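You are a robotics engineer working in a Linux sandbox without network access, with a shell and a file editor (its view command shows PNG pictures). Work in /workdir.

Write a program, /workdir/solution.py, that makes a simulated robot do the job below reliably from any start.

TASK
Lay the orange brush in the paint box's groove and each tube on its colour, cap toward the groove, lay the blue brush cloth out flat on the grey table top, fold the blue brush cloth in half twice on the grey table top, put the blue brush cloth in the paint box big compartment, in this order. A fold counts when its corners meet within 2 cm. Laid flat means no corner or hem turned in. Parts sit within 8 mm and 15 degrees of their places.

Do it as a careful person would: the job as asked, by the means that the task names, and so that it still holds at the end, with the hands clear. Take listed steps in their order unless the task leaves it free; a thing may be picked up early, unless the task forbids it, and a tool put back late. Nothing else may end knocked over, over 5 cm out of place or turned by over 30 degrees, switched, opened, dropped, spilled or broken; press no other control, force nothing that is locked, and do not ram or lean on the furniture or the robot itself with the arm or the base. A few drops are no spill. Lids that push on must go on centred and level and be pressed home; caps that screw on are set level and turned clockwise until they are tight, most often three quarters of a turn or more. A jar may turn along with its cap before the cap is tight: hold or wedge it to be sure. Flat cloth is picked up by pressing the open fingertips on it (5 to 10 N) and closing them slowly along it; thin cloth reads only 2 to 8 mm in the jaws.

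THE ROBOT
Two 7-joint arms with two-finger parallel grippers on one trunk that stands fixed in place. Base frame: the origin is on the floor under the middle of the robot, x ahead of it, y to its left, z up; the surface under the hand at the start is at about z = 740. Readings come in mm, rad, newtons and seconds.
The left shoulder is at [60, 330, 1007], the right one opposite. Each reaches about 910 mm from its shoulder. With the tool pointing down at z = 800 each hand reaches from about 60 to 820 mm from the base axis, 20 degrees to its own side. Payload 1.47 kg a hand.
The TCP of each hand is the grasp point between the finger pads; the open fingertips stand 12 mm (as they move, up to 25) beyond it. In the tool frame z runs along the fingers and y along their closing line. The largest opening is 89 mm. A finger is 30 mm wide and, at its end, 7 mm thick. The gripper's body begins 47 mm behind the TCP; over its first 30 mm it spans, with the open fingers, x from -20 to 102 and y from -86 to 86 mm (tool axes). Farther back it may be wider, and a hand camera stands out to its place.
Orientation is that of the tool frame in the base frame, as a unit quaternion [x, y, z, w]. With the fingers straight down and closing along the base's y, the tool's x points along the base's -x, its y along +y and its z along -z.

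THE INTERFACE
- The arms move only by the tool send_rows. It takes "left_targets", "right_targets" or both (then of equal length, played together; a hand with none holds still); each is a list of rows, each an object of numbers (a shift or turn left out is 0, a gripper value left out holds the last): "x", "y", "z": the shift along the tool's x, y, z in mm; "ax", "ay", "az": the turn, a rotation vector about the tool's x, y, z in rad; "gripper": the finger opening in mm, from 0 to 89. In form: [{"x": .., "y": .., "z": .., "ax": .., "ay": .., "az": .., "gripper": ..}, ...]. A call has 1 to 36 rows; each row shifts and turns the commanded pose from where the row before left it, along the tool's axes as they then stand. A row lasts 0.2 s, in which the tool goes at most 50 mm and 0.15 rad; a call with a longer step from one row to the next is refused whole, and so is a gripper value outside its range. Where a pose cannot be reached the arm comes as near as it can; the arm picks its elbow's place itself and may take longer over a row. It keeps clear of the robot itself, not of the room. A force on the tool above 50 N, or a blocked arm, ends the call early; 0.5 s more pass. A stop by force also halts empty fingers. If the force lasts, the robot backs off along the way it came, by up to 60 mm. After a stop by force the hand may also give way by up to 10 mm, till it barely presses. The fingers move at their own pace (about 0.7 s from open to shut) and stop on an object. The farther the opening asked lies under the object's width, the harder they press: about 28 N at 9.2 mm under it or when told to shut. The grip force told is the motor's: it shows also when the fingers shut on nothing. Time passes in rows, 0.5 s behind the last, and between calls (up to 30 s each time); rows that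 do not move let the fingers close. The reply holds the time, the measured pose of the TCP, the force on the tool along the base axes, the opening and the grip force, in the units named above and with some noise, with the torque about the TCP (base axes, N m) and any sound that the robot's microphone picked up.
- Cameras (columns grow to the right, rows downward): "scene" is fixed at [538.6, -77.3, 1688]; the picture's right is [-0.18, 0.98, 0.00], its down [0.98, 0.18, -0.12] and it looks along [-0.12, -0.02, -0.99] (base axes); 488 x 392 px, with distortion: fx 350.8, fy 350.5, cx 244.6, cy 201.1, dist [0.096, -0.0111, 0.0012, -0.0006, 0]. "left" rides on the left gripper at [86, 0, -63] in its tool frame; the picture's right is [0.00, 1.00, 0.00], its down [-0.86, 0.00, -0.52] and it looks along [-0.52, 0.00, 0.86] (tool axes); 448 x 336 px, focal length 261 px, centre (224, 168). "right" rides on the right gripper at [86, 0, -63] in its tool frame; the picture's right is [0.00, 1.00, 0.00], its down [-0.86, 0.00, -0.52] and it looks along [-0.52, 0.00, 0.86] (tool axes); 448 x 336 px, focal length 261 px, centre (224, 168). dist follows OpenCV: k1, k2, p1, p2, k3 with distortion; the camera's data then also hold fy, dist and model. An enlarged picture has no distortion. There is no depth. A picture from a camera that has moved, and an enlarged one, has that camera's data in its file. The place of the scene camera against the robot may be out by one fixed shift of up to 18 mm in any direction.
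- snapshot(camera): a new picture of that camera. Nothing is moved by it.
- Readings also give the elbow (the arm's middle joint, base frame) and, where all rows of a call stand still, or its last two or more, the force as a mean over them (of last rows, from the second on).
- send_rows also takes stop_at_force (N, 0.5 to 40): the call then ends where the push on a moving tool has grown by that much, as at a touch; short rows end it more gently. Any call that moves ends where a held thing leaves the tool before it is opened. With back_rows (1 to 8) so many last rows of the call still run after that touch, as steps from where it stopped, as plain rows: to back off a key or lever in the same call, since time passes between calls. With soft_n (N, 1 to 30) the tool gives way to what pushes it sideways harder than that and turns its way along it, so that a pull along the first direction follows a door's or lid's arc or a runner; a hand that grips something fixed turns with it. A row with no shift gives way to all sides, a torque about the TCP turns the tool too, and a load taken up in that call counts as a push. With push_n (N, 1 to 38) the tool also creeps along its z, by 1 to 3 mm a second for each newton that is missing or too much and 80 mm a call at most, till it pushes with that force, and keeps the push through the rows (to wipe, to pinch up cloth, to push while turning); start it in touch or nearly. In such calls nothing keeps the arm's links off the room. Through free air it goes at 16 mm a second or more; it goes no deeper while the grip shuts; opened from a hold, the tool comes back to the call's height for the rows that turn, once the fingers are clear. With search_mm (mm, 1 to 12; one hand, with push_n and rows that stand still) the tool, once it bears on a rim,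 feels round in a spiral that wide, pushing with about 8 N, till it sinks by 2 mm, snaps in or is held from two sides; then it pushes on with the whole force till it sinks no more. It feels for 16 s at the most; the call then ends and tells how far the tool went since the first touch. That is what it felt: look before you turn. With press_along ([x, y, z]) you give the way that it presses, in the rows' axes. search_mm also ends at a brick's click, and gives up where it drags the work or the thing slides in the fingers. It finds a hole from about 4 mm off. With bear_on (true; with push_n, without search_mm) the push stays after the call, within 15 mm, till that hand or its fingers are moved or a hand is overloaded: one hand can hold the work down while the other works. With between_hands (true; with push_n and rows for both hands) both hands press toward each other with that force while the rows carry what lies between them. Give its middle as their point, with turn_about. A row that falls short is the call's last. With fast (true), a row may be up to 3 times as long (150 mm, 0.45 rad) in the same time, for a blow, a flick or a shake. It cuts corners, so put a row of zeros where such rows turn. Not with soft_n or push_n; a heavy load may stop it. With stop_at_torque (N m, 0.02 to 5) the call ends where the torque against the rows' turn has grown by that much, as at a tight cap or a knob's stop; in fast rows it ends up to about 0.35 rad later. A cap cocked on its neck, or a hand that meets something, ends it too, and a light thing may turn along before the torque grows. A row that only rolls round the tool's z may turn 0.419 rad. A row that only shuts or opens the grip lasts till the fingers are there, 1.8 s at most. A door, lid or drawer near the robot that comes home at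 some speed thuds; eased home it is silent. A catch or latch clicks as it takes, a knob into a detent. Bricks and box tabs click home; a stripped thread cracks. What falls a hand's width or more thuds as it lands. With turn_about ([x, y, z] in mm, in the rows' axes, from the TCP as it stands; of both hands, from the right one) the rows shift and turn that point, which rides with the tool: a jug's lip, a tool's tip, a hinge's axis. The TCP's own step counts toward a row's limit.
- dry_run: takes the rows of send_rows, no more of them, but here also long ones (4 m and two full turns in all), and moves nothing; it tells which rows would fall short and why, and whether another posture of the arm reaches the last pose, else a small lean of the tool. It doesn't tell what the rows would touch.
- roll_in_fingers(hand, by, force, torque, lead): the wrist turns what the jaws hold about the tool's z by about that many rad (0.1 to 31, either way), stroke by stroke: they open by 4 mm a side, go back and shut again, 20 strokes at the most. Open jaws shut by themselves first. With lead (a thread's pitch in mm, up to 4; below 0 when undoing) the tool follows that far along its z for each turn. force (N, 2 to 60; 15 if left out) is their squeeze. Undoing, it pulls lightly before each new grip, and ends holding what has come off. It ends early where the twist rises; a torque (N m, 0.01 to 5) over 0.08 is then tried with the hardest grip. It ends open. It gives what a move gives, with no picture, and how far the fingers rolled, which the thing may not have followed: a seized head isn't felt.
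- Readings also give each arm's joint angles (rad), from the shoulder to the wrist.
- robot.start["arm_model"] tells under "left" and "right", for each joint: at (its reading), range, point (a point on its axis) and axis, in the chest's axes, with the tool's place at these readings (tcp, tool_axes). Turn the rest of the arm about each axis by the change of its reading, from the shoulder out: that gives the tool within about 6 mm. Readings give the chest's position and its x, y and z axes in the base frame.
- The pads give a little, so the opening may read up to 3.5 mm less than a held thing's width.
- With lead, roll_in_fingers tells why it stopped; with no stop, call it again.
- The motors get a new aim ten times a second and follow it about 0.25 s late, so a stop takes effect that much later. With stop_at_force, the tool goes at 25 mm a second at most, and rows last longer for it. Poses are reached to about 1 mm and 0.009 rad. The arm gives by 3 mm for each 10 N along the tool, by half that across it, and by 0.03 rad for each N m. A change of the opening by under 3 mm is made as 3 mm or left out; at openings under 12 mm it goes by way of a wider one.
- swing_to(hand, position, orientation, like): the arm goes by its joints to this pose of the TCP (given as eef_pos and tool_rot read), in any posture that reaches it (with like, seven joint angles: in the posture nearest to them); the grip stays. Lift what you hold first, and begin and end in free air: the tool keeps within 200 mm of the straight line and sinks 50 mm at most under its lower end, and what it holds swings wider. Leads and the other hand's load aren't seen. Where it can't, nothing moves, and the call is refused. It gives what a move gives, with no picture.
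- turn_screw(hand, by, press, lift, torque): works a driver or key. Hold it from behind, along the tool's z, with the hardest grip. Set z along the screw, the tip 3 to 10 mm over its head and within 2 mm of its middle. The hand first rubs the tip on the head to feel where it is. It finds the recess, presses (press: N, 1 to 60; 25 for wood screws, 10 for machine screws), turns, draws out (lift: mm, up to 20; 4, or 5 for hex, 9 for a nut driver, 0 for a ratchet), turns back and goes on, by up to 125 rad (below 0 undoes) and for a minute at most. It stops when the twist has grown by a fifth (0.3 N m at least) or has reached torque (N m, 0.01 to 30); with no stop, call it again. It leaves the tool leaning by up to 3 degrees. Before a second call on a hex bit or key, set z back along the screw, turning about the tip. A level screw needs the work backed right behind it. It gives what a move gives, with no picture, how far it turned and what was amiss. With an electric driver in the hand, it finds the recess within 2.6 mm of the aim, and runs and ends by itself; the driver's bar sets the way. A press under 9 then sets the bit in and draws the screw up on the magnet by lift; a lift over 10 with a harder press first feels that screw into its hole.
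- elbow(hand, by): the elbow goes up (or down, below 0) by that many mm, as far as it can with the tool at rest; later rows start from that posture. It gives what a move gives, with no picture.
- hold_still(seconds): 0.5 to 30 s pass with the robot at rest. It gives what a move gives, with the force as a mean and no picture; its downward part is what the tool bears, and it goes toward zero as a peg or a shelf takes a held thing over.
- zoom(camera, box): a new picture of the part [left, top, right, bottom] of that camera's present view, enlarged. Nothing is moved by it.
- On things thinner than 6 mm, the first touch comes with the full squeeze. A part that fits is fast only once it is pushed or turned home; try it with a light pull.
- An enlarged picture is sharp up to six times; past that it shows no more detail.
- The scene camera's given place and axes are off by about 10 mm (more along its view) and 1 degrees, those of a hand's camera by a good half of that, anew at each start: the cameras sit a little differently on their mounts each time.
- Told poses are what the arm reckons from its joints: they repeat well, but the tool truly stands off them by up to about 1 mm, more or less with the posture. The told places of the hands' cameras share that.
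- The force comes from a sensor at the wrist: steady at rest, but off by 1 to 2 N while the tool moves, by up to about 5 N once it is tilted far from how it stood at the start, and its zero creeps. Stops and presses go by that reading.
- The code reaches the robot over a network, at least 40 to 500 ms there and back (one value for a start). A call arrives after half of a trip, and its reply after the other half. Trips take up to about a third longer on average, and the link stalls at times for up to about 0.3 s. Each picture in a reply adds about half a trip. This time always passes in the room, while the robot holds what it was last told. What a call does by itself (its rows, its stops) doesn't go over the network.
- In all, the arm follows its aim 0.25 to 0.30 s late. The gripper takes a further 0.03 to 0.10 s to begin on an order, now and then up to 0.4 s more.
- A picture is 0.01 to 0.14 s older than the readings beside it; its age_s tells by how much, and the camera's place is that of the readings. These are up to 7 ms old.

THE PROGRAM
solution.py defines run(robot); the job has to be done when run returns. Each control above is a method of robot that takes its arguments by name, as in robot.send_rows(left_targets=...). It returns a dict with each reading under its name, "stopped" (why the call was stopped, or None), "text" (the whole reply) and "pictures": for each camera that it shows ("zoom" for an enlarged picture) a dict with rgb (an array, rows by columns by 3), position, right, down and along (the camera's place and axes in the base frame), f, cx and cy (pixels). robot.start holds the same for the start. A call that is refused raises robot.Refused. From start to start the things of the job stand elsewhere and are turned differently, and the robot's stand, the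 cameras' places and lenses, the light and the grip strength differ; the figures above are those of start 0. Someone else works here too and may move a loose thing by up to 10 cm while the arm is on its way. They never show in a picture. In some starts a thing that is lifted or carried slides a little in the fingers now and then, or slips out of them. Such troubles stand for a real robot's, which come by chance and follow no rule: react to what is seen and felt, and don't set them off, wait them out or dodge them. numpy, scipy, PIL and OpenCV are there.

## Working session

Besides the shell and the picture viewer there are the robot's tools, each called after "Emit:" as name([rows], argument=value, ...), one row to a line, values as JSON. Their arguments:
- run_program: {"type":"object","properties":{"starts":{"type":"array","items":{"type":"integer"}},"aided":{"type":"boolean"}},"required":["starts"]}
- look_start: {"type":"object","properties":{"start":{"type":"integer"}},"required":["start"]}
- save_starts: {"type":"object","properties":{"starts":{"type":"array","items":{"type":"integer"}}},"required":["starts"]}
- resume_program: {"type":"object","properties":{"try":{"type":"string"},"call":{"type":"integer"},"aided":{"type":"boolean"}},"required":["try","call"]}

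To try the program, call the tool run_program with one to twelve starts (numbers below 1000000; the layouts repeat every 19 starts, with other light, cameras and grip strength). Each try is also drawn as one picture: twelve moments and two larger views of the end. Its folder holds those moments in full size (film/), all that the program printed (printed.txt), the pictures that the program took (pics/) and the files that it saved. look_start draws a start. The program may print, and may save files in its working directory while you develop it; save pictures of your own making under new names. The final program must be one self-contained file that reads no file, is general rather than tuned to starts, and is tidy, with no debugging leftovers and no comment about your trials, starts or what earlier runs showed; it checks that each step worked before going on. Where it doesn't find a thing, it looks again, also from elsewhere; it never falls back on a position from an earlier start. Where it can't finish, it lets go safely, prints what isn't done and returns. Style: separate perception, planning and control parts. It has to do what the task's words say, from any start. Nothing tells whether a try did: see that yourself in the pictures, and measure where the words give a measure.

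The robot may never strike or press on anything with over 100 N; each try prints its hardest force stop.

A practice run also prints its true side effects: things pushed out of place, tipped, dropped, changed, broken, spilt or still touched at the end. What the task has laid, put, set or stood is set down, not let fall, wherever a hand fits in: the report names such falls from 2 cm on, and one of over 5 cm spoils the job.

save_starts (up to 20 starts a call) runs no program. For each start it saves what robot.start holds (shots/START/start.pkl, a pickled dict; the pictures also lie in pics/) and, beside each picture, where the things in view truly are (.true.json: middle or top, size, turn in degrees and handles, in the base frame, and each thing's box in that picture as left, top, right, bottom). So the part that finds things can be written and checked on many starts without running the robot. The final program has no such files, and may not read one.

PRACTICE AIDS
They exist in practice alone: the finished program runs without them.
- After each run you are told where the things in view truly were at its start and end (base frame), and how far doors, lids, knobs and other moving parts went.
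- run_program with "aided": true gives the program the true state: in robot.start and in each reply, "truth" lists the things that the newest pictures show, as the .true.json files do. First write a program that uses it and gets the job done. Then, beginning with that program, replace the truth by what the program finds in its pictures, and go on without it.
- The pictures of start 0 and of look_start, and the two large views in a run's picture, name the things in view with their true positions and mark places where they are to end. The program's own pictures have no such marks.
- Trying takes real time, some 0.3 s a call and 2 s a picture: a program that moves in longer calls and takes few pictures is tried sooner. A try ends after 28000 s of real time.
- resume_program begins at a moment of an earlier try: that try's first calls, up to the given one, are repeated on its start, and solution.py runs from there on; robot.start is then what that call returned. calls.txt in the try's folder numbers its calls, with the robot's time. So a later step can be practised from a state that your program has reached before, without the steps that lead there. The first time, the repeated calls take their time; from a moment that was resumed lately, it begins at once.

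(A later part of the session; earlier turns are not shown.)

```bash
cd /workdir && cat src/f_plan.py
```

```text
# ======================================================================================================================
# Planning
# ======================================================================================================================

HOVER_Z = TABLE_Z + 125.0
TRAVEL_Z = TABLE_Z + 260.0


def lean_matrix(lean):
    return Rotation.from_rotvec([lean[1], -lean[0], 0.0]).as_matrix()


class Pose:
    """A pose of the TCP. The yaw is the heading of the tool's -x with the fingers down, counted on through full turns
    as the wrist does; the lean is the way and angle by which the fingers point off the vertical."""

    def __init__(self, p, yaw, lean=(0.0, 0.0), opening=None):
        self.p = np.array(p, float)
        self.yaw = float(yaw)
        self.lean = np.array(lean, float)
        self.opening = opening

    @property
    def axes(self):
        c, s = heading(self.yaw)
        return lean_matrix(self.lean) @ np.array([[-c, -s, 0.0], [-s, c, 0.0], [0.0, 0.0, -1.0]])

    def at_height(self, z, opening=None):
        return Pose(at(self.p, z), self.yaw, self.lean, opening)

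    def raised(self, dz, opening=None):
        return self.at_height(self.p[2] + dz, opening)

    def toward(self, other, share):
        return Pose(self.p + (other.p - self.p) * share, self.yaw + (other.yaw - self.yaw) * share,
                    self.lean + (other.lean - self.lean) * share, other.opening)


def finger_length(opening):
    """How far the fingertips stand beyond the TCP; they swing on links, and reach farthest when nearly shut."""
    return math.sqrt(55.0 ** 2 - (opening / 2 - 9) ** 2) - 30.04


def wrist_middle(hand, xy):
    """The yaw in the middle of the wrist's range, which is a little under a full turn wide."""
    return angle_of(np.asarray(xy)[:2] - SHOULDER[hand][:2]) + SIDE[hand] * PI


def wrist_yaw(hand, xy, yaw):
    middle = wrist_middle(hand, xy)
    return middle + wrap(yaw - middle)


def reach_lean(hand, p):
    """The least outward lean of the fingers with which the arm reaches a point."""
    out = np.asarray(p)[:2] - SHOULDER[hand][:2]
    for lean in np.arange(0.0, 1.0, 0.02):
        c, s = heading(lean)
        if math.hypot(np.linalg.norm(out) - 247 * s - 76 * c, p[2] + 247 * c - 76 * s - SHOULDER[hand][2]) < 638:
            break
    return unit(out) * lean


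def air_pose(hand, xy, z, yaw, opening=None):
    return Pose(at(xy, z), yaw, reach_lean(hand, at(xy, z)), opening)


def tip_pose(hand, xy, z, yaw, span, lean=(0.0, 0.0), opening=None):
    """The pose that has the middle of the fingertips, span apart, over xy and their lowest edge at z."""
    pose = Pose((0, 0, 0), yaw, reach_lean(hand, at(xy, z + 24)) + lean, opening)
    axes = pose.axes
    pose.p = at(xy, z + abs(axes[2, 0]) * 15 + abs(axes[2, 1]) * (span / 2 + 7)) - axes[:, 2] * finger_length(span)
    return pose


def camera_pose(hand, xy, height, yaw=PI, lean=CAMERA_LEAN):
    """The pose that has the hand's camera that high over a point of the table; at the full lean it looks straight down."""
    pose = Pose((0, 0, 0), wrist_yaw(hand, xy, yaw), -heading(yaw) * lean, OPEN)
    pose.p = at(xy, TABLE_Z + height) - pose.axes @ CAMERA_IN_TOOL
    return pose


def easy_posture(hand, pose):
    """Joint angles with the elbow over the line from the shoulder to the hand, far from the joints' ends."""
    azimuth = angle_of(pose.p[:2] - SHOULDER[hand][:2])
    return [-SIDE[hand] * azimuth, 0.3, 0.0, 1.6, 0.0, 1.4, SIDE[hand] * (pose.yaw - wrist_middle(hand, pose.p))]


def rest_pose(hand, yaw=None):
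    """Out of the other hand's way and of the cameras' view."""
    xy = SHOULDER[hand][:2] + (270, 230 * SIDE[hand])
    middle = wrist_middle(hand, xy)
    return Pose(at(xy, TRAVEL_Z), middle if yaw is None else np.clip(yaw, middle - 2.6, middle + 2.6), opening=OPEN)


def calibration_poses(hand, box):
    """Views of the labels from different heights and sides, after the one from straight above."""
    def over(u, v, height, turn, lean):
        return camera_pose(hand, box.to_base((u, v)), height, box.yaw + turn, lean)

    if hand == "left":
        return [over(-75, -60, 240, PI / 2, 0.25), over(-20, 0, 190, PI, 0.0), over(-75, 60, 240, -PI / 2, 0.25)]
    return [over(-75, 40, 240, -PI / 2, 0.25)]


# ---- The brush and the tubes ----

def part_goal(name, place, box, slots):
    if name == BRUSH:
        return box.moved(GROOVE_U, 0, PI / 2 if wrap(place.yaw - box.yaw) > 0 else -PI / 2)
    return box.moved(SLOT_U, SLOT_V[slots[name]])


def sits_at(name, place, goal, mm, rad):
    return place.near(goal, mm, rad, PI if name == BRUSH else 2 * PI)


def part_shape(name):
    """Half length, half width along the axis, and height of the axis when the part lies on the box's floor."""
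    return (BRUSH_HALF, brush_half_width, BRUSH_Z) if name == BRUSH else (TUBE_HALF, tube_half_width, TUBE_Z)


def part_points(name, place, shrink=2.0):
    half, width, _ = part_shape(name)
    along = np.arange(-half + shrink, half - shrink, 2.0)
    return place.to_base(np.vstack([np.c_[along, share * np.maximum(width(along) - shrink, 0)] for share in (-1, -0.5, 0, 0.5, 1)]))


def box_height(box, points):
    """The height of the box's top surface, or of the table, at points of the plane."""
    u, v = box.to_own(points).T
    out = np.maximum(abs(u) - BOX_HALF[0], abs(v) - BOX_HALF[1])
    rib = (abs(u[:, None] - STRIP_U).min(1) < 1.5) | ((u < STRIP_U[0]) & (abs(v[:, None] - DIVIDER_V).min(1) < 1.5))
    return np.select([out > 0, out > -BOX_WALL, rib], [TABLE_Z, RIM_Z, RIB_Z], FLOOR_Z)


def part_height(name, place, rise, points):
    """The height of a part's top at points of the plane; rise is how far it lies above the box's floor."""
    half, width, z = part_shape(name)
    along, across = place.to_own(points).T
    axis, radius = (z, width(along)) if name == BRUSH else (z + 0.13 * along, np.interp(along, (-47, 0, 34, 40), (1, 9, 12.5, 9)))
    top = axis + rise + radius * np.sqrt(np.maximum(1 - (across / width(along)) ** 2, 0))
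    return np.where((abs(along) < half) & (abs(across) < width(along)), top, TABLE_Z)


class Layout:
    """The box and the parts in and round it, as a height map."""

    def __init__(self, box, parts, on_top):
        self.box = box
        self.parts = {}
        self.rises = {}
        for name in sorted(parts, key=lambda name: name == on_top):
            self.rises[name] = np.percentile(self.height(part_points(name, parts[name], 4.0)), 98) - FLOOR_Z
            self.parts[name] = parts[name]

    def height(self, points, without=None):
        tops = [part_height(name, place, self.rises[name], points) for name, place in self.parts.items() if name != without]
        return np.max([box_height(self.box, points)] + tops, 0)

    def is_free(self, name, place):
        """Whether no other part takes up that place."""
        points = part_points(name, place, 4.0)
        return np.mean(self.height(points, name) > box_height(self.box, points)) < 0.02

    def is_covered(self, name):
        points = part_points(name, self.parts[name], 4.0)
        return any(np.mean(part_height(other, self.parts[other], 0, points) > TABLE_Z) > 0.02
                   for other in self.parts if self.rises[other] > self.rises[name] + 4)

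    def lowest_tips(self, name, grip, opening, margin):
        """How low the fingertips can go and shut at a grip. A finger is 7 mm thick at its end, more from 8 mm up."""
        lowest = []
        for thickness, above in ((7.0, 0.0), (12.0, 8.0)):
            across = np.linspace(0.3 * opening, opening / 2 + thickness + margin, 12)
            points = grip.to_base(grid(np.linspace(-15 - margin, 15 + margin, 17), np.r_[across, -across]))
            lowest.append(self.height(points, name).max() + 1.5 - above)
        return max(lowest)


class Transfer:
    """How a part is taken and laid down: the grip's place along it, the opening, and the two poses."""

    def __init__(self, take, lay, opening, width, carry_z):
        self.take, self.lay = take, lay
        self.opening, self.width = opening, width
        self.carry_z = carry_z


def plan_transfer(hand, name, layout, goal):
    """The best way to bring a part to its goal, or None where the fingers have no room."""
    _, half_width, axis_z = part_shape(name)
    place, rise = layout.parts[name], layout.rises[name]
    if name == BRUSH:
        alongs, plays, deep = (0, 15, -15, 30, -30), (7, 5), axis_z - 2.5 + rise
    else:
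        alongs, plays, deep = (16, 8, 24, 0, -8, 50), (12, 8, 5), axis_z - 2.0 + rise
    options = []
    for along in alongs:
        width = 2 * float(half_width(along - 15 if along > 40 else along))
        lay = min(lay_options(name, layout, goal, along, width), key=lambda option: option[0])
        for play in plays:
            for shift in (0.0, -0.25, 0.25, -0.45, 0.45):
                grip = place.moved(along, shift * play)
                tips = max(deep, layout.lowest_tips(name, grip, width + play, 1.5))
                if tips - deep > (3.5 if name == BRUSH else 9.0):
                    continue
                cost = 0.15 * abs(along - alongs[0]) + 0.5 * (plays[0] - play) + 3 * abs(shift) + (tips - deep) + lay[0]
                options += [(cost + flip, grip, tips, lay, width + play, width, flip) for flip in (0.0, PI)]
    for _, grip, tips, (_, spot, lay_tips), opening, width, flip in sorted(options, key=lambda option: option[0]):
        yaws = [wrist_yaw(hand, p.xy, p.yaw + PI + flip) for p in (grip, spot)]
        if all(abs(yaw - wrist_middle(hand, p.xy)) < PI - 0.2 for yaw, p in zip(yaws, (grip, spot))):
            length = finger_length(width)
            take = air_pose(hand, grip.xy, tips + length, yaws[0])
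            lay = air_pose(hand, spot.xy, max(lay_tips, tips - rise + 1.0) + length, yaws[1])
            return Transfer(take, lay, opening, width, take.p[2] + max(32.0 - rise, 12.0))
    return None


def lay_options(name, layout, goal, along, width):
    """(cost, place of the grip, fingertip height): beside a wall the part is turned a little to make room for a finger."""
    for aside in (0.0, 5.0, -5.0):
        spot = goal.moved(along, aside, aside / (TUBE_HALF + 16) if name != BRUSH else 0.0)
        tips = max(RIB_Z + 1.5, layout.lowest_tips(name, spot, width + 4, 0.3))
        yield 0.4 * abs(aside) + tips - RIB_Z, spot, tips


def plan_nudge(name, place, goal):
    """For a part that lies in its own groove or slot but not far enough along: (fingertip track, its height), or None."""
    along, across = goal.to_own(place.xy)
    if abs(across) > 7 or abs(wrap(place.yaw - goal.yaw, PI if name == BRUSH else 2 * PI)) > 0.15:
        return None
    press, top = (0.0, BRUSH_Z + 6.5) if name == BRUSH else (16.0, TUBE_Z + 13.0)
    return [place.to_base((press, 0)), place.to_base((press, 0)) - along * goal.axes[0]], top


# ---- The cloth ----

SPINE_X = 410.0


def covers_box(cloth, box, margin=10.0):
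    return bool(np.any(np.all(abs(box.to_own(cloth.rim)) < BOX_HALF + margin, axis=1)))


def tracks_off_box(cloth, box):
    """For each hand, where it presses on the cloth beyond the box and where it slides to, so that the cloth comes off."""
    own = box.to_own(cloth.corners)
    aside = np.clip(cloth.centre[1] - 60, -100, 90) - cloth.centre[1]
    tracks = {}
    for hand, near, far in (("left", NEAR_LEFT, FAR_LEFT), ("right", NEAR_RIGHT, FAR_RIGHT)):
        hem = own[far] - own[near]
        press = own[near] + hem * max(BOX_HALF[0] + 69 - own[near][0], 25) / hem[0] - SIDE[hand] * 45 * left_of(unit(hem))
        tracks[hand] = list(box.to_base([press, press + (max(BOX_HALF[0] + 52 - own[near][0], 0), aside)]))
    return tracks


def folding_place(box):
    """The middle of the flat cloth's near hem: to the right of the box, where both hands reach all of the cloth."""
    y = box.to_base(BOX_HALF * [(1, -1), (-1, -1)])[:, 1].min() - 43 - CLOTH_SIDES[1] / 2
    return np.array([260.0 if y < -230 else 280.0, y])


def is_flat(cloth):
    """Whether the outline is the whole rectangle, with no corner or hem turned in."""
    sides = np.array(CLOTH_SIDES[::-1] * 2)
    return cloth.whole and abs(cloth.lengths - sides).max() < 13 and cloth.gaps.max() < 12 and cloth.area > 0.94 * np.prod(CLOTH_SIDES)


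def bezier(points, count):
    points, order = np.array(points, float), len(points) - 1
    return [sum(math.comb(order, i) * t ** i * (1 - t) ** (order - i) * points[i] for i in range(order + 1)) for t in np.linspace(0, 1, count)]


def tracks_to_spread(cloth, goal):
    """For each hand, a track from a near corner: round the box, then straight toward the robot, which draws the cloth flat."""
    left, right = cloth.inside(NEAR_LEFT, 22, 20), cloth.inside(NEAR_RIGHT, 20, 22)
    start, end = (left + right) / 2, goal + (20, 0)
    bend = (start[0], end[1] - np.clip(start[1] - end[1], -10, 10))
    middles = bezier([start, bend, bend, (max(start[0] - 60, end[0]), end[1])], 5) + [end]
    spans = np.linspace(distance(left, right) / 2, CLOTH_SIDES[1] / 2 - 22.5, len(middles))
    angles = np.linspace(angle_of(left - right), PI / 2, len(middles))
    return {hand: [m + SIDE[hand] * s * heading(a) for m, s, a in zip(middles, spans, angles)] for hand in HANDS}


class Pinch(NamedTuple):
    """How a hand takes up flat cloth: where, along which line and from what opening its fingers shut, and what they
    read at least when they have all the layers. Set on the cloth, two fingers raise a ridge of its top layer alone.
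    At an edge, the outer finger stands on the table and pushes all layers up against the inner one, which stays put."""
    hand: str
    held: np.ndarray
    inward: np.ndarray
    yaw: float
    opening: float
    at_edge: bool
    force: float
    least: float

    def pose(self, opening, dz=0.0):
        xy = self.held - self.at_edge * self.inward * (max(opening, 6.0) / 2 - 3.0)
        lean = self.at_edge * self.inward * math.asin(2.0 / (max(opening, 24.0) + 7))
        return tip_pose(self.hand, xy, TABLE_Z + 3 + dz, self.yaw, self.opening, lean, opening)

    def closing(self):
        poses = [self.pose(opening) for opening in np.r_[np.linspace(self.opening, 0, 9), 0, 0]]
        return [pose.at_height(poses[0].p[2], pose.opening) for pose in poses]


def jaw_yaw(line, near):
    """The yaw, nearest to a given one, at which the fingers shut along a line."""
    return near + wrap(angle_of(line) - PI / 2 - near, PI)


class Handling(NamedTuple):
    """One hand's work on the cloth: the pinch, the way with the cloth in hand, and the way out as the fingers open."""
    pinch: Pinch
    way: list
    out: list


# After a pinched edge has been laid down, the opening fingers go on over it and leave it flat: (ahead, up, lean, opening).
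WAY_OUT = ((3, 0, 1, 14), (10, 1, 1, 30), (22, 6, 0.8, 45), (38, 25, 0.4, 45), (38, 100, 0, 45))


def first_fold(cloth):
    """The hands lift the cloth by the middles of its long hems till it hangs doubled, and lay it down toward the robot."""
    ahead = unit(cloth.side(FAR_LEFT) - cloth.side(NEAR_RIGHT))
    hang = CLOTH_SIDES[0] / 2 - 18
    run = 1.5 * hang

    def handling(hand, middle):
        held = middle + 24 * unit(cloth.centre - middle)
        goal = held + (SPINE_X - cloth.centre[0], 0)
        pinch = Pinch(hand, held, ahead, jaw_yaw(ahead, SIDE[hand] * 1.5 * PI), opening=48, at_edge=False, force=7, least=1.2)

        def pose(on, up, lean=0.0, opening=None):
            return tip_pose(hand, goal + on * ahead, TABLE_Z + up, pinch.yaw, opening or 6, -0.4 * lean * ahead, opening)

        way = [tip_pose(hand, held, TABLE_Z + 0.6 * hang, pinch.yaw, 6), pose(-run - 30, hang + 25), pose(-run, hang),
               pose(-0.45 * run, 0.45 * hang, 0.5), pose(-18, 14, 1), pose(0, 8, 1)]
        return Handling(pinch, way, [pose(on, 8 + up, lean, opening) for on, up, lean, opening in WAY_OUT])

    return {"left": handling("left", cloth.middle(FAR_LEFT)), "right": handling("right", cloth.middle(NEAR_RIGHT))}


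def second_fold(cloth):
    """One hand takes both layers of the left hem in the middle, turns them over and lays them on the right hem.
    It turns a little on the way, since the stiffer folded edge takes up more length in the bend."""
    bite = 52.0
    inward = unit(cloth.side(NEAR_LEFT) - cloth.side(FAR_RIGHT))
    start = cloth.inside(FAR_LEFT, 90, 0) + (bite - 3) * inward
    end = cloth.inside(FAR_RIGHT, 0, 90) - (bite - 1) * inward
    pinch = Pinch("right", start, inward, jaw_yaw(inward, -PI), opening=bite + 11, at_edge=True, force=9, least=3.4)

    def pose(xy, up, share, opening=None):
        return tip_pose("right", xy, TABLE_Z + 10 + up, pinch.yaw + 0.1 * share, opening or 6, -0.75 * share * inward, opening)

    arc = ((0.12, 38), (0.3, 77), (0.5, 90), (0.75, 58), (0.9, 22), (1, 0))
    out = ((3.5, 0, 1, 14), (14, 0.5, 0.8, 35), (26, 1, 0.6, 53), (47, 3, 0.4, 53), (67, 28, 0.2, 53), (47, 90, 0, 53))
    return {"right": Handling(pinch, [pose(start + share * (end - start), up, share) for share, up in arc],
                              [pose(end + on * inward, up, share, opening) for on, up, share, opening in out])}


def carry_to_box(cloth, box, bite=65.0, up=55, twist=0.12, swing=20):
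    """The folded cloth is taken by the corner where its folds cross, which ties all layers together. It is drawn low
    over the box's wall, since they would fan out if it hung, and at last along its diagonal, which sets it straight."""
    corner, tip = cloth.corners[NEAR_LEFT], cloth.corners[FAR_RIGHT]
    inward = unit(tip - corner)
    held = corner + (bite - 3) * inward
    lying = Place(cloth.centre, angle_of(cloth.side(NEAR_RIGHT) - cloth.side(FAR_LEFT)))
    (u0, v0), (u1, v1) = box.to_own(held), lying.to_own(held) + (COMPARTMENT_U + 6, 5)
    turn = wrap(box.yaw - lying.yaw)
    hand = min(HANDS, key=lambda hand: max(distance(p, SHOULDER[hand][:2]) for p in (held, box.to_base((u1, v1)))))
    yaw = jaw_yaw(inward, wrist_middle(hand, box.to_base((u0, v0 / 2))))
    pinch = Pinch(hand, held, inward, yaw, opening=bite + 8, at_edge=True, force=12, least=3.2)

    def pose(u, v, up, twist, lean=0.0, opening=None, on=0.0):
        back = heading(angle_of(inward) + turn + twist)
        return tip_pose(hand, box.to_base((u, v)) - on * back, TABLE_Z + up, yaw + turn + twist, opening or 8, 0.2 * lean * back, opening)

    way = [pose(u0, v0 + 40, up, -turn), pose(COMPARTMENT_U, -190, up, -0.3), pose(COMPARTMENT_U + swing, v1 - 120, up, -0.3),
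           pose(u1 + 17, v1 - 15, up - 5, twist), pose(u1, v1, 18, twist, 1)]
    return {hand: Handling(pinch, way, [pose(u1, v1, 18 + up, twist, lean, opening, on) for on, up, lean, opening in WAY_OUT])}
```

```bash
cd /workdir && cat src/g_control.py
```

```text
# ======================================================================================================================
# Control
# ======================================================================================================================

class Unfinished(Exception):
    """A step cannot be done."""


class Arms:
    """Drives the two hands by poses in the base frame."""

    def __init__(self, robot):
        self.robot = robot
        self.reading = robot.start
        self.aims = {hand: self.pose(hand) for hand in HANDS}

    def pose(self, hand):
        axes = Rotation.from_quat(self.reading[f"{hand}_tool_rot"]).as_matrix()
        p = np.array(self.reading[f"{hand}_eef_pos"], float)
        lean = unit(axes[:2, 2]) * math.acos(min(1.0, -axes[2, 2]))
        yaw = angle_of((lean_matrix(lean).T @ axes)[:, 1]) - PI / 2
        wrist = wrist_middle(hand, p) + SIDE[hand] * self.reading[f"{hand}_joint angles"][6]
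        return Pose(p, wrist + wrap(yaw - wrist), lean)

    def opening(self, hand):
        return self.reading[f"{hand}_opening"]

    @staticmethod
    def rows(poses):
        """The steps from each pose to the next, in the tool's axes."""
        rows = []
        for a, b in zip(poses, poses[1:]):
            step = np.r_[a.axes.T @ (b.p - a.p), Rotation.from_matrix(a.axes.T @ b.axes).as_rotvec()]
            rows.append(dict(zip(("x", "y", "z", "ax", "ay", "az"), step.tolist())))
            if b.opening is not None:
                rows[-1]["gripper"] = float(b.opening)
        return rows

    def play(self, paths, **options):
        """Plays a row for each step of each hand's path. True if nothing stopped them and none fell short."""
        count = max(len(path) for path in paths.values()) - 1
        size = math.ceil(count / math.ceil(count / 36))
        compared = slice(2 if "push_n" in options else 3)
        for first in range(0, count, size):
            parts = {hand: path[first:first + size + 1] for hand, path in paths.items()}
            self.reading = self.robot.send_rows(**{f"{hand}_targets": self.rows(part) for hand, part in parts.items()}, **options)
            done = not self.reading["stopped"] and all(
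                distance(self.pose(hand).p[compared], part[-1].p[compared]) < 8 for hand, part in parts.items())
            if not done:
                break
        for hand, path in paths.items():
            pose, end = self.pose(hand), path[-1]
            there = done and not options and distance(pose.p, end.p) < 2.5 and abs(pose.axes - end.axes).max() < 0.02
            self.aims[hand] = end.raised(0.0) if there else pose
        return done

    def move(self, ways, step=45.0, **options):
        """Takes the hands through their poses together, by at most step mm a row."""
        paths = {hand: [self.aims[hand]] for hand in ways}
        for stage in zip(*ways.values()):
            legs = [(paths[hand], paths[hand][-1], pose) for hand, pose in zip(ways, stage)]
            count = max(max(distance(a.p, b.p) / step, (abs(b.yaw - a.yaw) + distance(a.lean, b.lean)) / 0.14) for _, a, b in legs)
            count = max(1, math.ceil(count - 1e-6))
            for path, a, b in legs:
                path += [a.toward(b, (k + 1) / count) for k in range(count)]
        return self.play(paths, **options)

    def go(self, hand, *poses, step=45.0, **options):
        return self.move({hand: poses}, step, **options)

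    def grip(self, hands, openings, **options):
        return self.play({hand: [self.aims[hand]] + [self.aims[hand].raised(0.0, o) for o in openings] for hand in hands}, **options)

    def is_at(self, hand, goal, mm):
        pose = self.pose(hand)
        return distance(pose.p, goal.p) < mm and abs(pose.axes - goal.axes).max() < 0.015 * mm

    def is_wound(self, hand, twist):
        """Whether the shoulder is near its end, or the upper arm twisted by more than so much."""
        joints = self.reading[f"{hand}_joint angles"]
        return abs(joints[0]) > 2.2 or abs(joints[2]) > twist

    def rise(self, hand):
        """Up to the travelling height, and outward first if the arm is cramped. True if the hand is well clear then."""
        for out in (0, 60):
            here = self.aims[hand]
            xy = here.p[:2] + out * unit(here.p[:2] - SHOULDER[hand][:2])
            self.go(hand, Pose(at(xy, here.p[2] + out / 2), here.yaw, here.lean), air_pose(hand, xy, max(here.p[2], TRAVEL_Z), here.yaw))
            if self.aims[hand].p[2] > TRAVEL_Z - 60:
                return True
        return False

    def unwind(self, hand, goal):
        """Changes the arm's posture high over the table, and comes down to the goal."""
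        if not self.rise(hand):
            return
        above = air_pose(hand, goal.p[:2], TRAVEL_Z, goal.yaw) if goal.p[2] < TRAVEL_Z else goal
        with suppress(self.robot.Refused):
            self.reading = self.robot.swing_to(hand=hand, position=above.p.tolist(), like=easy_posture(hand, above),
                                               orientation=Rotation.from_matrix(above.axes).as_quat().tolist())
        self.aims[hand] = self.pose(hand)
        self.go(hand, goal)

    def route(self, hand, goal):
        """The way to a goal above all that lies on the table."""
        here = self.aims[hand]
        up = air_pose(hand, here.p[:2], HOVER_Z, here.yaw) if here.p[2] < HOVER_Z - 10 else here
        return [up, goal.at_height(max(goal.p[2], HOVER_Z), goal.opening), goal]

    def travel(self, goals, twist=PI):
        """Takes the hands to their goals. True if they got there."""
        for _ in range(2):
            self.move({hand: self.route(hand, goal) for hand, goal in goals.items()})
            if all(self.is_at(hand, goal, 2.5) for hand, goal in goals.items()):
                break
        for hand, goal in goals.items():
            if self.is_wound(hand, twist) or not self.is_at(hand, goal, 6):
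                self.unwind(hand, goal)
        return all(self.is_at(hand, goal, 6) for hand, goal in goals.items())

    def hover(self, goals, twist=PI):
        """Takes the hands to where their work begins, after an idle one has made way."""
        self.rest(*(hand for hand in HANDS if hand not in goals))
        if not self.travel(goals, twist):
            self.rest(*goals)
            if not self.travel(goals, twist):
                raise Unfinished("the hands cannot get there")

    def rest(self, *hands):
        goals = {hand: rest_pose(hand, self.aims[hand].yaw) for hand in hands}
        goals = {hand: goal for hand, goal in goals.items() if distance(goal.p, self.aims[hand].p) > 10}
        if goals:
            self.travel(goals)

    def set_down(self, hands):
        """Lowers what the hands still hold, where they are, and lets go of it."""
        for hand in hands:
            if self.reading[f"{hand}_finger_force"] > 5 and self.opening(hand) > 1.2:
                self.go(hand, self.aims[hand].at_height(TABLE_Z + 35), step=5, stop_at_force=4)
                self.let_go(hand, min(self.opening(hand) + 12, OPEN))

    def clear(self):
        self.set_down(HANDS)
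        self.rest(*HANDS)

    # ---- The brush and the tubes ----

    def take(self, hand, plan, aside=0.0):
        """From above a part: down round it, grip and lift. True if it is in the fingers."""
        pose = Pose(plan.take.p + aside * plan.take.axes[:, 1], plan.take.yaw, plan.take.lean)
        self.go(hand, pose.raised(45, plan.opening), pose.at_height(max(pose.p[2] + 16, RIM_Z + 30)), step=20)
        if not self.go(hand, pose, step=4, stop_at_force=4) and self.pose(hand).p[2] > pose.p[2] + 1.5:
            self.go(hand, pose.raised(45), step=20)
            return False
        self.grip([hand], [plan.width, plan.width - 9.5, plan.width - 9.5])
        if not self.holds(hand, plan):
            self.let_go(hand, plan.opening)
            return False
        return self.go(hand, pose.at_height(plan.carry_z), step=12) and self.holds(hand, plan)

    def holds(self, hand, plan):
        return plan.width - 6.5 < self.opening(hand) < plan.width + 9

    def lay(self, hand, plan):
        """Carries the part low, so that it cannot fall far, and sets it down."""
        arrived = self.go(hand, plan.lay.at_height(plan.carry_z), step=30)
        if self.holds(hand, plan):
            self.go(hand, plan.lay if arrived else self.aims[hand].at_height(plan.lay.p[2]), step=5, stop_at_force=5)
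        self.let_go(hand, max(self.opening(hand), plan.width) + 4.5)

    def let_go(self, hand, opening):
        self.grip([hand], [opening, opening])
        self.go(hand, self.aims[hand].raised(45), step=15)

    def slide(self, tracks, yaws, step, top=TABLE_Z, force=5):
        """From above the tracks' starts: presses the shut fingers on what lies there and draws it along them."""
        def touching(hand, xy, dz):
            return tip_pose(hand, xy, top + dz, yaws[hand], 0.0, opening=0.0)

        self.move({hand: [touching(hand, track[0], 35)] for hand, track in tracks.items()}, 25)
        self.move({hand: [touching(hand, track[0], 4)] for hand, track in tracks.items()}, 12)
        self.grip(tracks, [0] * 4, push_n=force)
        dz = {hand: self.aims[hand].p[2] - touching(hand, track[0], 0).p[2] for hand, track in tracks.items()}
        self.move({hand: [touching(hand, xy, dz[hand]) for xy in track[1:]] for hand, track in tracks.items()}, step, push_n=force)
        self.move({hand: [air_pose(hand, self.aims[hand].p[:2], HOVER_Z, yaws[hand])] for hand in tracks}, 30)

    # ---- The cloth ----

    def pinch(self, pinches, harder):
        """From above the cloth: presses on it, shuts slowly and lifts a little. True if every hand has its layers."""
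        force = max(pinch.force for pinch in pinches.values()) + harder
        self.move({hand: [pinch.pose(pinch.opening, 35)] for hand, pinch in pinches.items()}, 25)
        self.move({hand: [pinch.pose(pinch.opening, 4)] for hand, pinch in pinches.items()}, 12)
        self.grip(pinches, [None] * 5, push_n=force)
        self.play({hand: pinch.closing() for hand, pinch in pinches.items()}, push_n=force)
        self.move({hand: [self.aims[hand].raised(15)] for hand in pinches}, 8)
        if self.has_cloth(pinches):
            return True
        self.move({hand: [self.aims[hand].raised(-8)] for hand in pinches}, 8)
        self.move({hand: [pinch.pose(opening, up) for opening, up in ((20, 6), (35, 6), (pinch.opening, 8), (pinch.opening, 60))]
                   for hand, pinch in pinches.items()}, 12)
        return False

    def has_cloth(self, pinches):
        return all(self.opening(hand) > pinch.least for hand, pinch in pinches.items())

    def handle(self, work):
        """With the cloth in hand: brings it to its place and lets go."""
        self.move({hand: handling.way for hand, handling in work.items()}, 14)
        if all(self.is_at(hand, handling.way[-1], 40) for hand, handling in work.items()):
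            self.move({hand: handling.out for hand, handling in work.items()}, 12)
        self.set_down(work)
```

```bash
cd /workdir && cat src/h_job.py; cat dev/build.sh dev/wrap.py dev/x9.py dev/xn.py
```

```text
# ======================================================================================================================
# The job
# ======================================================================================================================

WORK_AREA = ((560.0, 0.0), 450.0)


class Job:
    def __init__(self, robot):
        self.arms = Arms(robot)
        self.eyes = Eyes(robot)
        self.box = None
        self.slots = None
        self.parts = {}
        self.cloth = None

    # ---- Looking ----

    def look_down(self, hand, xy, height):
        self.arms.rest(*(other for other in HANDS if other != hand))
        self.arms.travel({hand: camera_pose(hand, np.clip(xy, (380, -550), (680, 550)), height)})
        return self.eyes.look(hand)

    def look_round(self):
        self.arms.rest(*HANDS)
        return self.eyes.look("scene")

    def search_box(self):
        """A rough place of the box, from the scene camera or else from a hand over one place after another."""
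        view = self.look_round()
        box = find_box(view, *WORK_AREA, turns(4))
        if box:
            self.eyes.balanced(view, box)
        for hand, y in (("left", 150), ("left", 350), ("right", -50), ("right", -250)):
            box = box or find_box(self.look_down(hand, (400, y), 520), (450, y), 220, turns(4))
        if not box:
            raise Unfinished("the paint box is not to be seen")
        return box

    def approach_box(self, hand, guess):
        """A view of the box from straight above and its rough place in that view, or None."""
        for offset, height in (((-40, 0), 430), ((-25, 20), 400), ((-55, -25), 480)):
            view = self.look_down(hand, guess.to_base(offset), height)
            box = find_box(view, guess.xy, 140, turns(2, guess.yaw, 0.3))
            if box and distance(box.xy, guess.xy) < 50:
                return self.eyes.balanced(view, box), box
            guess = box or guess
        return None

    def survey(self):
        """Finds the box, reads its labels, and learns from it how the hands' cameras sit on their mounts."""
        for _ in range(3):
            guess, views, guesses, slots = self.search_box(), [], [], None
            for hand in HANDS[::-1]:
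                found = self.approach_box(hand, guess)
                if not found:
                    break
                view, guess = found
                slots = slots or read_labels(view, guess)
                views.append(view)
                for pose in calibration_poses(hand, guess):
                    self.arms.travel({hand: pose})
                    views.append(self.eyes.look(hand))
                guesses += [guess] * (len(views) - len(guesses))
            if found and slots:
                box, mounts, misfit = calibrate(views, guesses, slots)
                if misfit < 1.6:
                    self.box, self.slots = box, slots
                    self.eyes.mounts.update(mounts)
                    return
        raise Unfinished("the paint box is not plain to see")

    def see_box(self, offset=(-25, 0), height=410):
        """Follows the box, wherever it may have been moved, and gives a view of it from straight above."""
        for attempt in range(4):
            view = self.look_down("left", self.box.to_base(offset), height + 25 * attempt)
            box = fit_box(view, self.box)
            if not box:
                rough = find_box(view, self.box.xy, 140, turns(2, self.box.yaw, 0.6))
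                box = rough and fit_box(view, rough)
                self.box = box or rough or (self.search_box() if attempt else self.box)
            if box and distance(view.position[:2], box.to_base(offset)) < 60:
                self.box = box
                return view
        raise Unfinished("the paint box is not plain to see")

    def see_layout(self, on_top=None):
        """The box and the parts; one that is missing is looked for from two more places."""
        known, self.parts = self.parts, {}
        for offset, height in (((-25, 0), 410), ((20, 30), 460), ((-60, -30), 370)):
            view = self.see_box(offset, height)
            for name in COLOURS + (BRUSH,):
                others = [place for other, place in self.parts.items() if BRUSH not in (name, other)]
                place = self.parts.get(name) or (name in known and track_part(view, name, known[name]))
                place = place or find_part(view, name, self.box.xy, 230, others)
                if place:
                    self.parts[name] = place
            if len(self.parts) == len(PATTERNS):
                break
        return Layout(self.box, self.parts, on_top)

    def see_cloth(self, hand, xy):
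        """Finds the cloth from straight above: first at xy, then where some of it shows."""
        for attempt in range(3):
            view = self.look_down(hand, xy, 520 + 30 * attempt)
            cloth = find_cloth(view, xy, 400)
            if cloth and (cloth.whole or attempt):
                self.cloth = cloth
                return cloth
            cloth = cloth or find_cloth(self.look_round(), WORK_AREA[0], 700)
            xy = cloth.centre if cloth else xy + (0, -200)
        raise Unfinished("the cloth is not to be seen")

    def reach_cloth(self, hand, plan):
        """Brings the hands over the cloth by plan(cloth) -> (work, poses), and plans anew if it has been moved meanwhile."""
        settled = False
        for _ in range(4):
            cloth = self.cloth
            work, poses = plan(cloth)
            self.arms.hover(poses, twist=0.9)
            if settled or all(cloth.still_there(self.eyes.look(looking)) for looking in poses):
                return work
            settled = distance(self.see_cloth(hand, cloth.centre).centre, cloth.centre) < 8
        raise Unfinished("the cloth does not keep still")

    # ---- The brush and the tubes ----

    def uncover(self):
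        """Slides the cloth off the box, where it hides the brush."""
        self.see_cloth("left", self.box.to_base((200, -20)))
        for _ in range(3):
            if not covers_box(self.cloth, self.box):
                return
            self.slide_cloth("left", lambda cloth: tracks_off_box(cloth, self.box), {"left": PI, "right": 0.4 - PI}, 12)
            self.see_cloth("left", (680, 60))
        if covers_box(self.cloth, self.box):
            raise Unfinished("the cloth stays on the box")

    def goals(self):
        return {name: part_goal(name, place, self.box, self.slots) for name, place in self.parts.items()}

    def misplaced(self, mm, rad):
        """The parts that are not seen at their places: the brush first, then the tubes from the walls inward."""
        goals = self.goals()
        order = [BRUSH] + sorted(COLOURS, key=lambda colour: -abs(SLOT_V[self.slots[colour]]))
        return [name for name in order if name not in goals or not sits_at(name, self.parts[name], goals[name], mm, rad)]

    def stow_part(self, name, layout, attempt):
        """One try at bringing a part to its place. False if there is no way to it now."""
        place, goal = self.parts[name], self.goals()[name]
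        if layout.is_covered(name) or not layout.is_free(name, goal):
            return False
        nudge = plan_nudge(name, place, goal)
        if nudge:
            yaw = wrist_yaw("left", place.xy, wrist_middle("left", place.xy) + wrap(goal.yaw - wrist_middle("left", place.xy), PI))
            self.arms.hover({"left": air_pose("left", nudge[0][0], HOVER_Z, yaw, 0)})
            self.arms.slide({"left": nudge[0]}, {"left": yaw}, 3, nudge[1], 3)
            return True
        plan = plan_transfer("left", name, layout, goal)
        if not plan:
            return False
        self.arms.hover({"left": plan.take.at_height(HOVER_Z + 5, OPEN)})
        finer = confirm_part(self.eyes.look("left"), name, place)
        if finer:
            layout.parts[name] = finer
            plan = plan_transfer("left", name, layout, goal) or plan
        if (finer or attempt % 2) and self.arms.take("left", plan, (0.0, 1.5, -1.5)[attempt % 3]):
            self.arms.lay("left", plan)
            self.parts[name] = goal
        return True

    def stow_parts(self):
        attempts, last = Counter(), None
        while True:
            layout = self.see_layout(last)
            todo = [name for name in self.misplaced(5.5, 0.17) if name in self.parts and attempts[name] < 6]
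            last = next((name for name in todo if self.stow_part(name, layout, attempts[name])), None)
            if not last:
                break
            attempts[last] += 1
        self.check_parts()

    def check_parts(self):
        wrong = self.misplaced(8.0, math.radians(15))
        if wrong:
            raise Unfinished("not at its place: " + ", ".join(wrong))

    # ---- The cloth ----

    def slide_cloth(self, looking_hand, plan_tracks, yaws, step):
        def plan(cloth):
            tracks = plan_tracks(cloth)
            return tracks, {hand: air_pose(hand, tracks[hand][0], HOVER_Z, yaws[hand], OPEN) for hand in HANDS}

        self.arms.slide(self.reach_cloth(looking_hand, plan), yaws, step)

    def lay_flat(self):
        goal = folding_place(self.box)
        self.see_cloth("left", self.cloth.centre)
        self.slide_cloth("left", lambda cloth: tracks_to_spread(cloth, goal), {"left": 1.5 * PI - 0.5, "right": -0.5 * PI}, 20)
        if not is_flat(self.see_cloth("right", goal + (180, 0))):
            print("NOTE not flat")

    def handle_cloth(self, plan_work):
        """Does plan_work(cloth) -> {hand: handling}; a pinch that fails is tried again, and harder."""
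        def plan(cloth):
            work = plan_work(cloth)
            return work, {hand: w.pinch.pose(w.pinch.opening).at_height(HOVER_Z, OPEN) for hand, w in work.items()}

        for harder in (0, 2, 3):
            work = self.reach_cloth("right", plan)
            if self.arms.pinch({hand: w.pinch for hand, w in work.items()}, harder):
                return self.arms.handle(work)
            self.see_cloth("right", self.cloth.centre)
        raise Unfinished("the fingers get no hold of the cloth")

    def fold_once(self):
        self.handle_cloth(first_fold)
        self.see_cloth("right", np.array([SPINE_X + 80, self.cloth.centre[1]]))

    def fold_again(self):
        self.handle_cloth(second_fold)
        self.see_cloth("right", self.cloth.centre - (0, 70))

    def put_in_box(self):
        self.see_box()
        self.handle_cloth(lambda cloth: carry_to_box(cloth, self.box))
        self.see_cloth("left", self.box.to_base((COMPARTMENT_U, 0)))
        self.see_layout()
        self.check_parts()


def run(robot):
    job = Job(robot)
    steps = [("finding the paint box", job.survey),
             ("drawing the cloth off the box", job.uncover),
             ("laying the brush and the tubes in their places", job.stow_parts),
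             ("laying the cloth flat", job.lay_flat),
             ("folding the cloth in half", job.fold_once),
             ("folding it in half again", job.fold_again),
             ("putting the cloth in the big compartment", job.put_in_box)]
    try:
        while steps:
            steps[0][1]()
            steps.pop(0)
        print("Done.")
    except (Unfinished, robot.Refused) as trouble:
        print(f"Stopped: {trouble}. Not done: {'; '.join(name for name, _ in steps)}.")
    job.arms.clear()
#!/bin/bash
# build.sh [extra files]: solution.py = src + wrapper + extras ; build.sh final: src alone
cd /workdir
if [ "$1" = final ]; then cat src/*.py > solution.py; else cat src/*.py dev/wrap.py "$@" > solution.py; fi
python -c "import ast;ast.parse(open('/workdir/solution.py').read())" && wc -l solution.py


# ---------------- development wrapper ----------------
import pickle, sys, traceback, time
np.set_printoptions(precision=1, suppress=True, linewidth=220)
_log = open('log.txt', 'w')
def print(*a):
    _log.write(' '.join(map(str, a)) + '\n'); _log.flush()
def _stack():
    f = sys._getframe(2); names = []
    while f and len(names) < 6:
        if not f.f_code.co_name.startswith(('_', '<')): names.append(f.f_code.co_name)
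        f = f.f_back
    return names
class Spy:
    def __init__(s, r): s.r = r; s.start = r.start; s.Refused = r.Refused; s.n = 0; s.truth = None; s.t = 0
    def __getattr__(s, name):
        def call(**kw):
            r = getattr(s.r, name)(**kw); s.n += 1; st = _stack(); s.t = r.get('time_s', s.t)
            if name in ('snapshot', 'zoom'):
                pic = r['pictures']['zoom' if name == 'zoom' else kw['camera']]; s.truth = r.get('truth')
                tag = '-'.join([n for n in st if n not in ('look', 'look_down', 'look_round', 'run', 'main', 'call')][:3])
                pickle.dump(dict(pic=pic, truth=s.truth, mounts=JOB[0].eyes.mounts, balances=JOB[0].eyes.balances), open(f"p{s.n:03d}_{kw['camera']}_{tag}.pkl", 'wb'))
                print(f'[{s.n}] PIC', kw['camera'], tag)
            elif name == 'send_rows':
                hs = [h for h in HANDS if h + '_targets' in kw]
                print(f"[{s.n}] t={s.t} {'/'.join(st[1:4])}", *[f"{h[0]} {r[h+'_eef_pos']} F={r[h+'_wrist_force']} o={r[h+'_opening']} j={np.round(r[h+'_joint angles'][:3],1)}" for h in hs])
                if r['stopped']: print('   STOP', r['stopped'][:140])
                for l in r['text'].split('\n'):
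                    if 'short' in l or 'sound' in l.lower(): print('   SHORT', l[:200])
            else: print(f'[{s.n}] SWING', name, kw.get('hand'), st[1:5], r[kw['hand'] + '_joint angles'], r['stopped'])
            return r
        return call
JOB = []; SPY = []
_init = Job.__init__
def _job_init(self, robot):
    _init(self, robot); JOB.append(self)
Job.__init__ = _job_init
def _true(name):
    for t in SPY[0].truth or []:
        if t['name'] == name: return t
_fc = find_cloth
def find_cloth(view, *a, **k):
    c = _fc(view, *a, **k); t = _true('blue brush cloth')
    if c is not None:
        print('CLOTH', c.corners.round().astype(int).tolist(), 'len', c.lengths, 'gaps', c.gaps, 'area', round(c.area / np.prod(CLOTH_SIDES), 3), c.whole)
    if t:
        C = np.array(t['own_corners'])
        print('TRUE ', C.astype(int).tolist(), t['top_z'], t['lies_open'], {f'{i}{j}': (round(distance(C[i, :2], C[j, :2])), round(distance(C[i], C[j]))) for i in range(4) for j in range(i + 1, 4) if distance(C[i], C[j]) < 100})
    return c
_cal = calibrate
def calibrate(*a):
    r = _cal(*a); print('CAL', r[0].xy, round(math.degrees(r[0].yaw), 2), round(r[2], 2)); return r
_hc = Arms.has_cloth
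def _has(self, p):
    for h in p: print('PINCH', h, 0, self.opening(h))
    return _hc(self, p)
Arms.has_cloth = _has
_st = Cloth.still_there
def _still(self, v, *a, **k):
    r = _st(self, v, *a, **k)
    if not r: print('NOTE not still there', v.camera)
    return r
Cloth.still_there = _still
_cp = confirm_part
def confirm_part(v, n, p):
    r = _cp(v, n, p)
    if r is None: print('NOTE unconfirmed', n)
    return r
_sl = Job.see_layout
def _see_layout(self, *a, **k):
    L = _sl(self, *a, **k); out = []
    for n, p in self.parts.items():
        t = _true('orange brush' if n == BRUSH else n + ' small tube')
        out.append(f"{n}:{p.xy.round().astype(int).tolist()},{math.degrees(wrap(p.yaw)):.0f}" + (f" e{(p.xy - t['centre'][:2]).round().astype(int).tolist()}" if t else ''))
    print('LAYOUT', self.box.xy, f'{math.degrees(self.box.yaw):.1f}', ' '.join(out).replace(', ', ','))
    return L
Job.see_layout = _see_layout
_run = run
def run(robot):
    spy = Spy(robot); SPY.append(spy)
    try: globals().get('experiment', _run)(spy)
    except Exception: print('CRASH', traceback.format_exc())
    print('END t', spy.t)
VAR = {0: {}, 18: {}, 3: {}, 6: {}, 7: {}, 11: {}, 13: dict(twist=0.25), 14: dict(twist=0.25), 15: dict(up=45), 16: dict(up=45), 4: dict(swing=40), 5: dict(swing=40)}
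def experiment(robot):
    st = STARTS[int(robot.start['left_eef_pos'][0] * 10)]; v = VAR[st]
    job = Job(robot); job.survey(); job.uncover(); job.stow_parts(); job.lay_flat(); job.fold_once()
    fold2(job); put(job, **v); job.see_layout(); job.check_parts(); job.arms.clear()
def quad_idx(C):
    C = np.array(C, float)[:, :2]; o = np.argsort(C[:, 0]); return np.r_[o[:2][np.argsort(-C[o[:2], 1])], o[2:][np.argsort(C[o[2:], 1])]]
def resume(robot):
    job = setup(robot); v = job.eyes.look('right'); job.cloth = find_cloth(v, v.position[:2], 400); return job
def rep(job, tag):
    t = _true('blue brush cloth'); C = np.array(t['own_corners'], float); C = C[np.argsort(C[:, 2], kind='stable')]
    print('RES', tag, *[','.join(str(int(x)) for x in (p - C[0]).round()) for p in C[1:]], f'max {max(distance(a, b) for a in C for b in C):.0f}', 'len', job.cloth.lengths.round().astype(int).tolist(), 'top', t['top_z'], t['lies_open'])
def put(job, **k):
    job.see_box(); job.handle_cloth(lambda c: carry_to_box(c, job.box, **k)); job.see_cloth("left", job.box.to_base((COMPARTMENT_U, 0))); rep(job, f'box {k}')
    print('RES in', (job.box.to_own(job.cloth.corners) - (COMPARTMENT_U, 0)).round().astype(int).tolist())
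def fold2(job, **k):
    job.handle_cloth(second_fold); job.see_cloth("right", job.cloth.centre - (0, 70)); rep(job, f'f2 {k}')
def sh(job, tag, h):
    job.eyes.look(h); t = _true('blue brush cloth')
    if t is None: job.eyes.look('scene'); t = _true('blue brush cloth')
    if t is None: print('RES', tag, 'none'); return
    C = np.array(t['own_corners'], float)
    if not hasattr(job, 'order'): job.order = np.argsort(C[:, 2], kind='stable')
    C = C[job.order]
    print('RES', tag, f'o{job.arms.opening(h):.1f}', *[','.join(str(int(x)) for x in (p - C[0]).round()) for p in C[1:]], f'm{max(distance(a, b) for a in C for b in C):.0f}')
def drag(job, h, hem, inward, bite, gap, force, stations, near_yaw, out=None, step=14):
    """stations: (u, v, up, turn, lean) of the held point, u from the compartment's middle"""
    A = job.arms; held = hem + inward * (bite - 3); p = Pinch(h, held, inward, jaw_yaw(inward, near_yaw), bite + gap, True, force, 1.0)
    A.hover({h: p.pose(p.opening).at_height(HOVER_Z, p.opening)}); sh(job, 'pre', h); A.pinch({h: p}, 0); sh(job, 'up', h)
    u0, v0 = job.box.to_own(held) - (COMPARTMENT_U, 0)
    def P(u, v, up, turn=0.0, lean=0.0, opening=None, on=0.0):
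        d = heading(angle_of(inward) + turn)
        return tip_pose(h, job.box.to_base((COMPARTMENT_U + u, v)) - d * on, TABLE_Z + up, p.yaw + turn, opening or 8, d * lean, opening)
    S = stations(u0, v0)
    for k, s in enumerate(S):
        A.go(h, P(*s), step=step); sh(job, f's{k}', h)
    u, v, up, turn, lean = S[-1]
    out = out or ((3, 0, 1, 14), (10, 1, 1, 30), (22, 6, 0.8, 45), (36, 25, 0.4, 45), (36, 100, 0, 45))
    A.go(h, *[P(u, v, up + z, turn, lean * l, o, on) for on, z, l, o in out], step=12)
    job.see_cloth("left", job.box.to_base((COMPARTMENT_U, 0))); sh(job, f'end {job.cloth.lengths.round().astype(int).tolist()}', 'left')
def spine(job, along=0.5): c = job.cloth; return c.corners[FAR_LEFT] + c.side(FAR_LEFT) * along, left_of(unit(c.side(FAR_LEFT)))
def spine_drag(job, bite, gap, force, up, along=0.5, h='right', **k):
    drag(job, h, *spine(job, along), bite, gap, force, lambda u, v: [(u * 0.7, v + 60, up, 0, 0), (0, -190, up, 0, 0), (0, -60, up, 0, 0), (0, 85 - bite, up, 0, 0), (0, 115 - bite, 18, 0, 0.2)], SIDE[h] * PI, **k)
```

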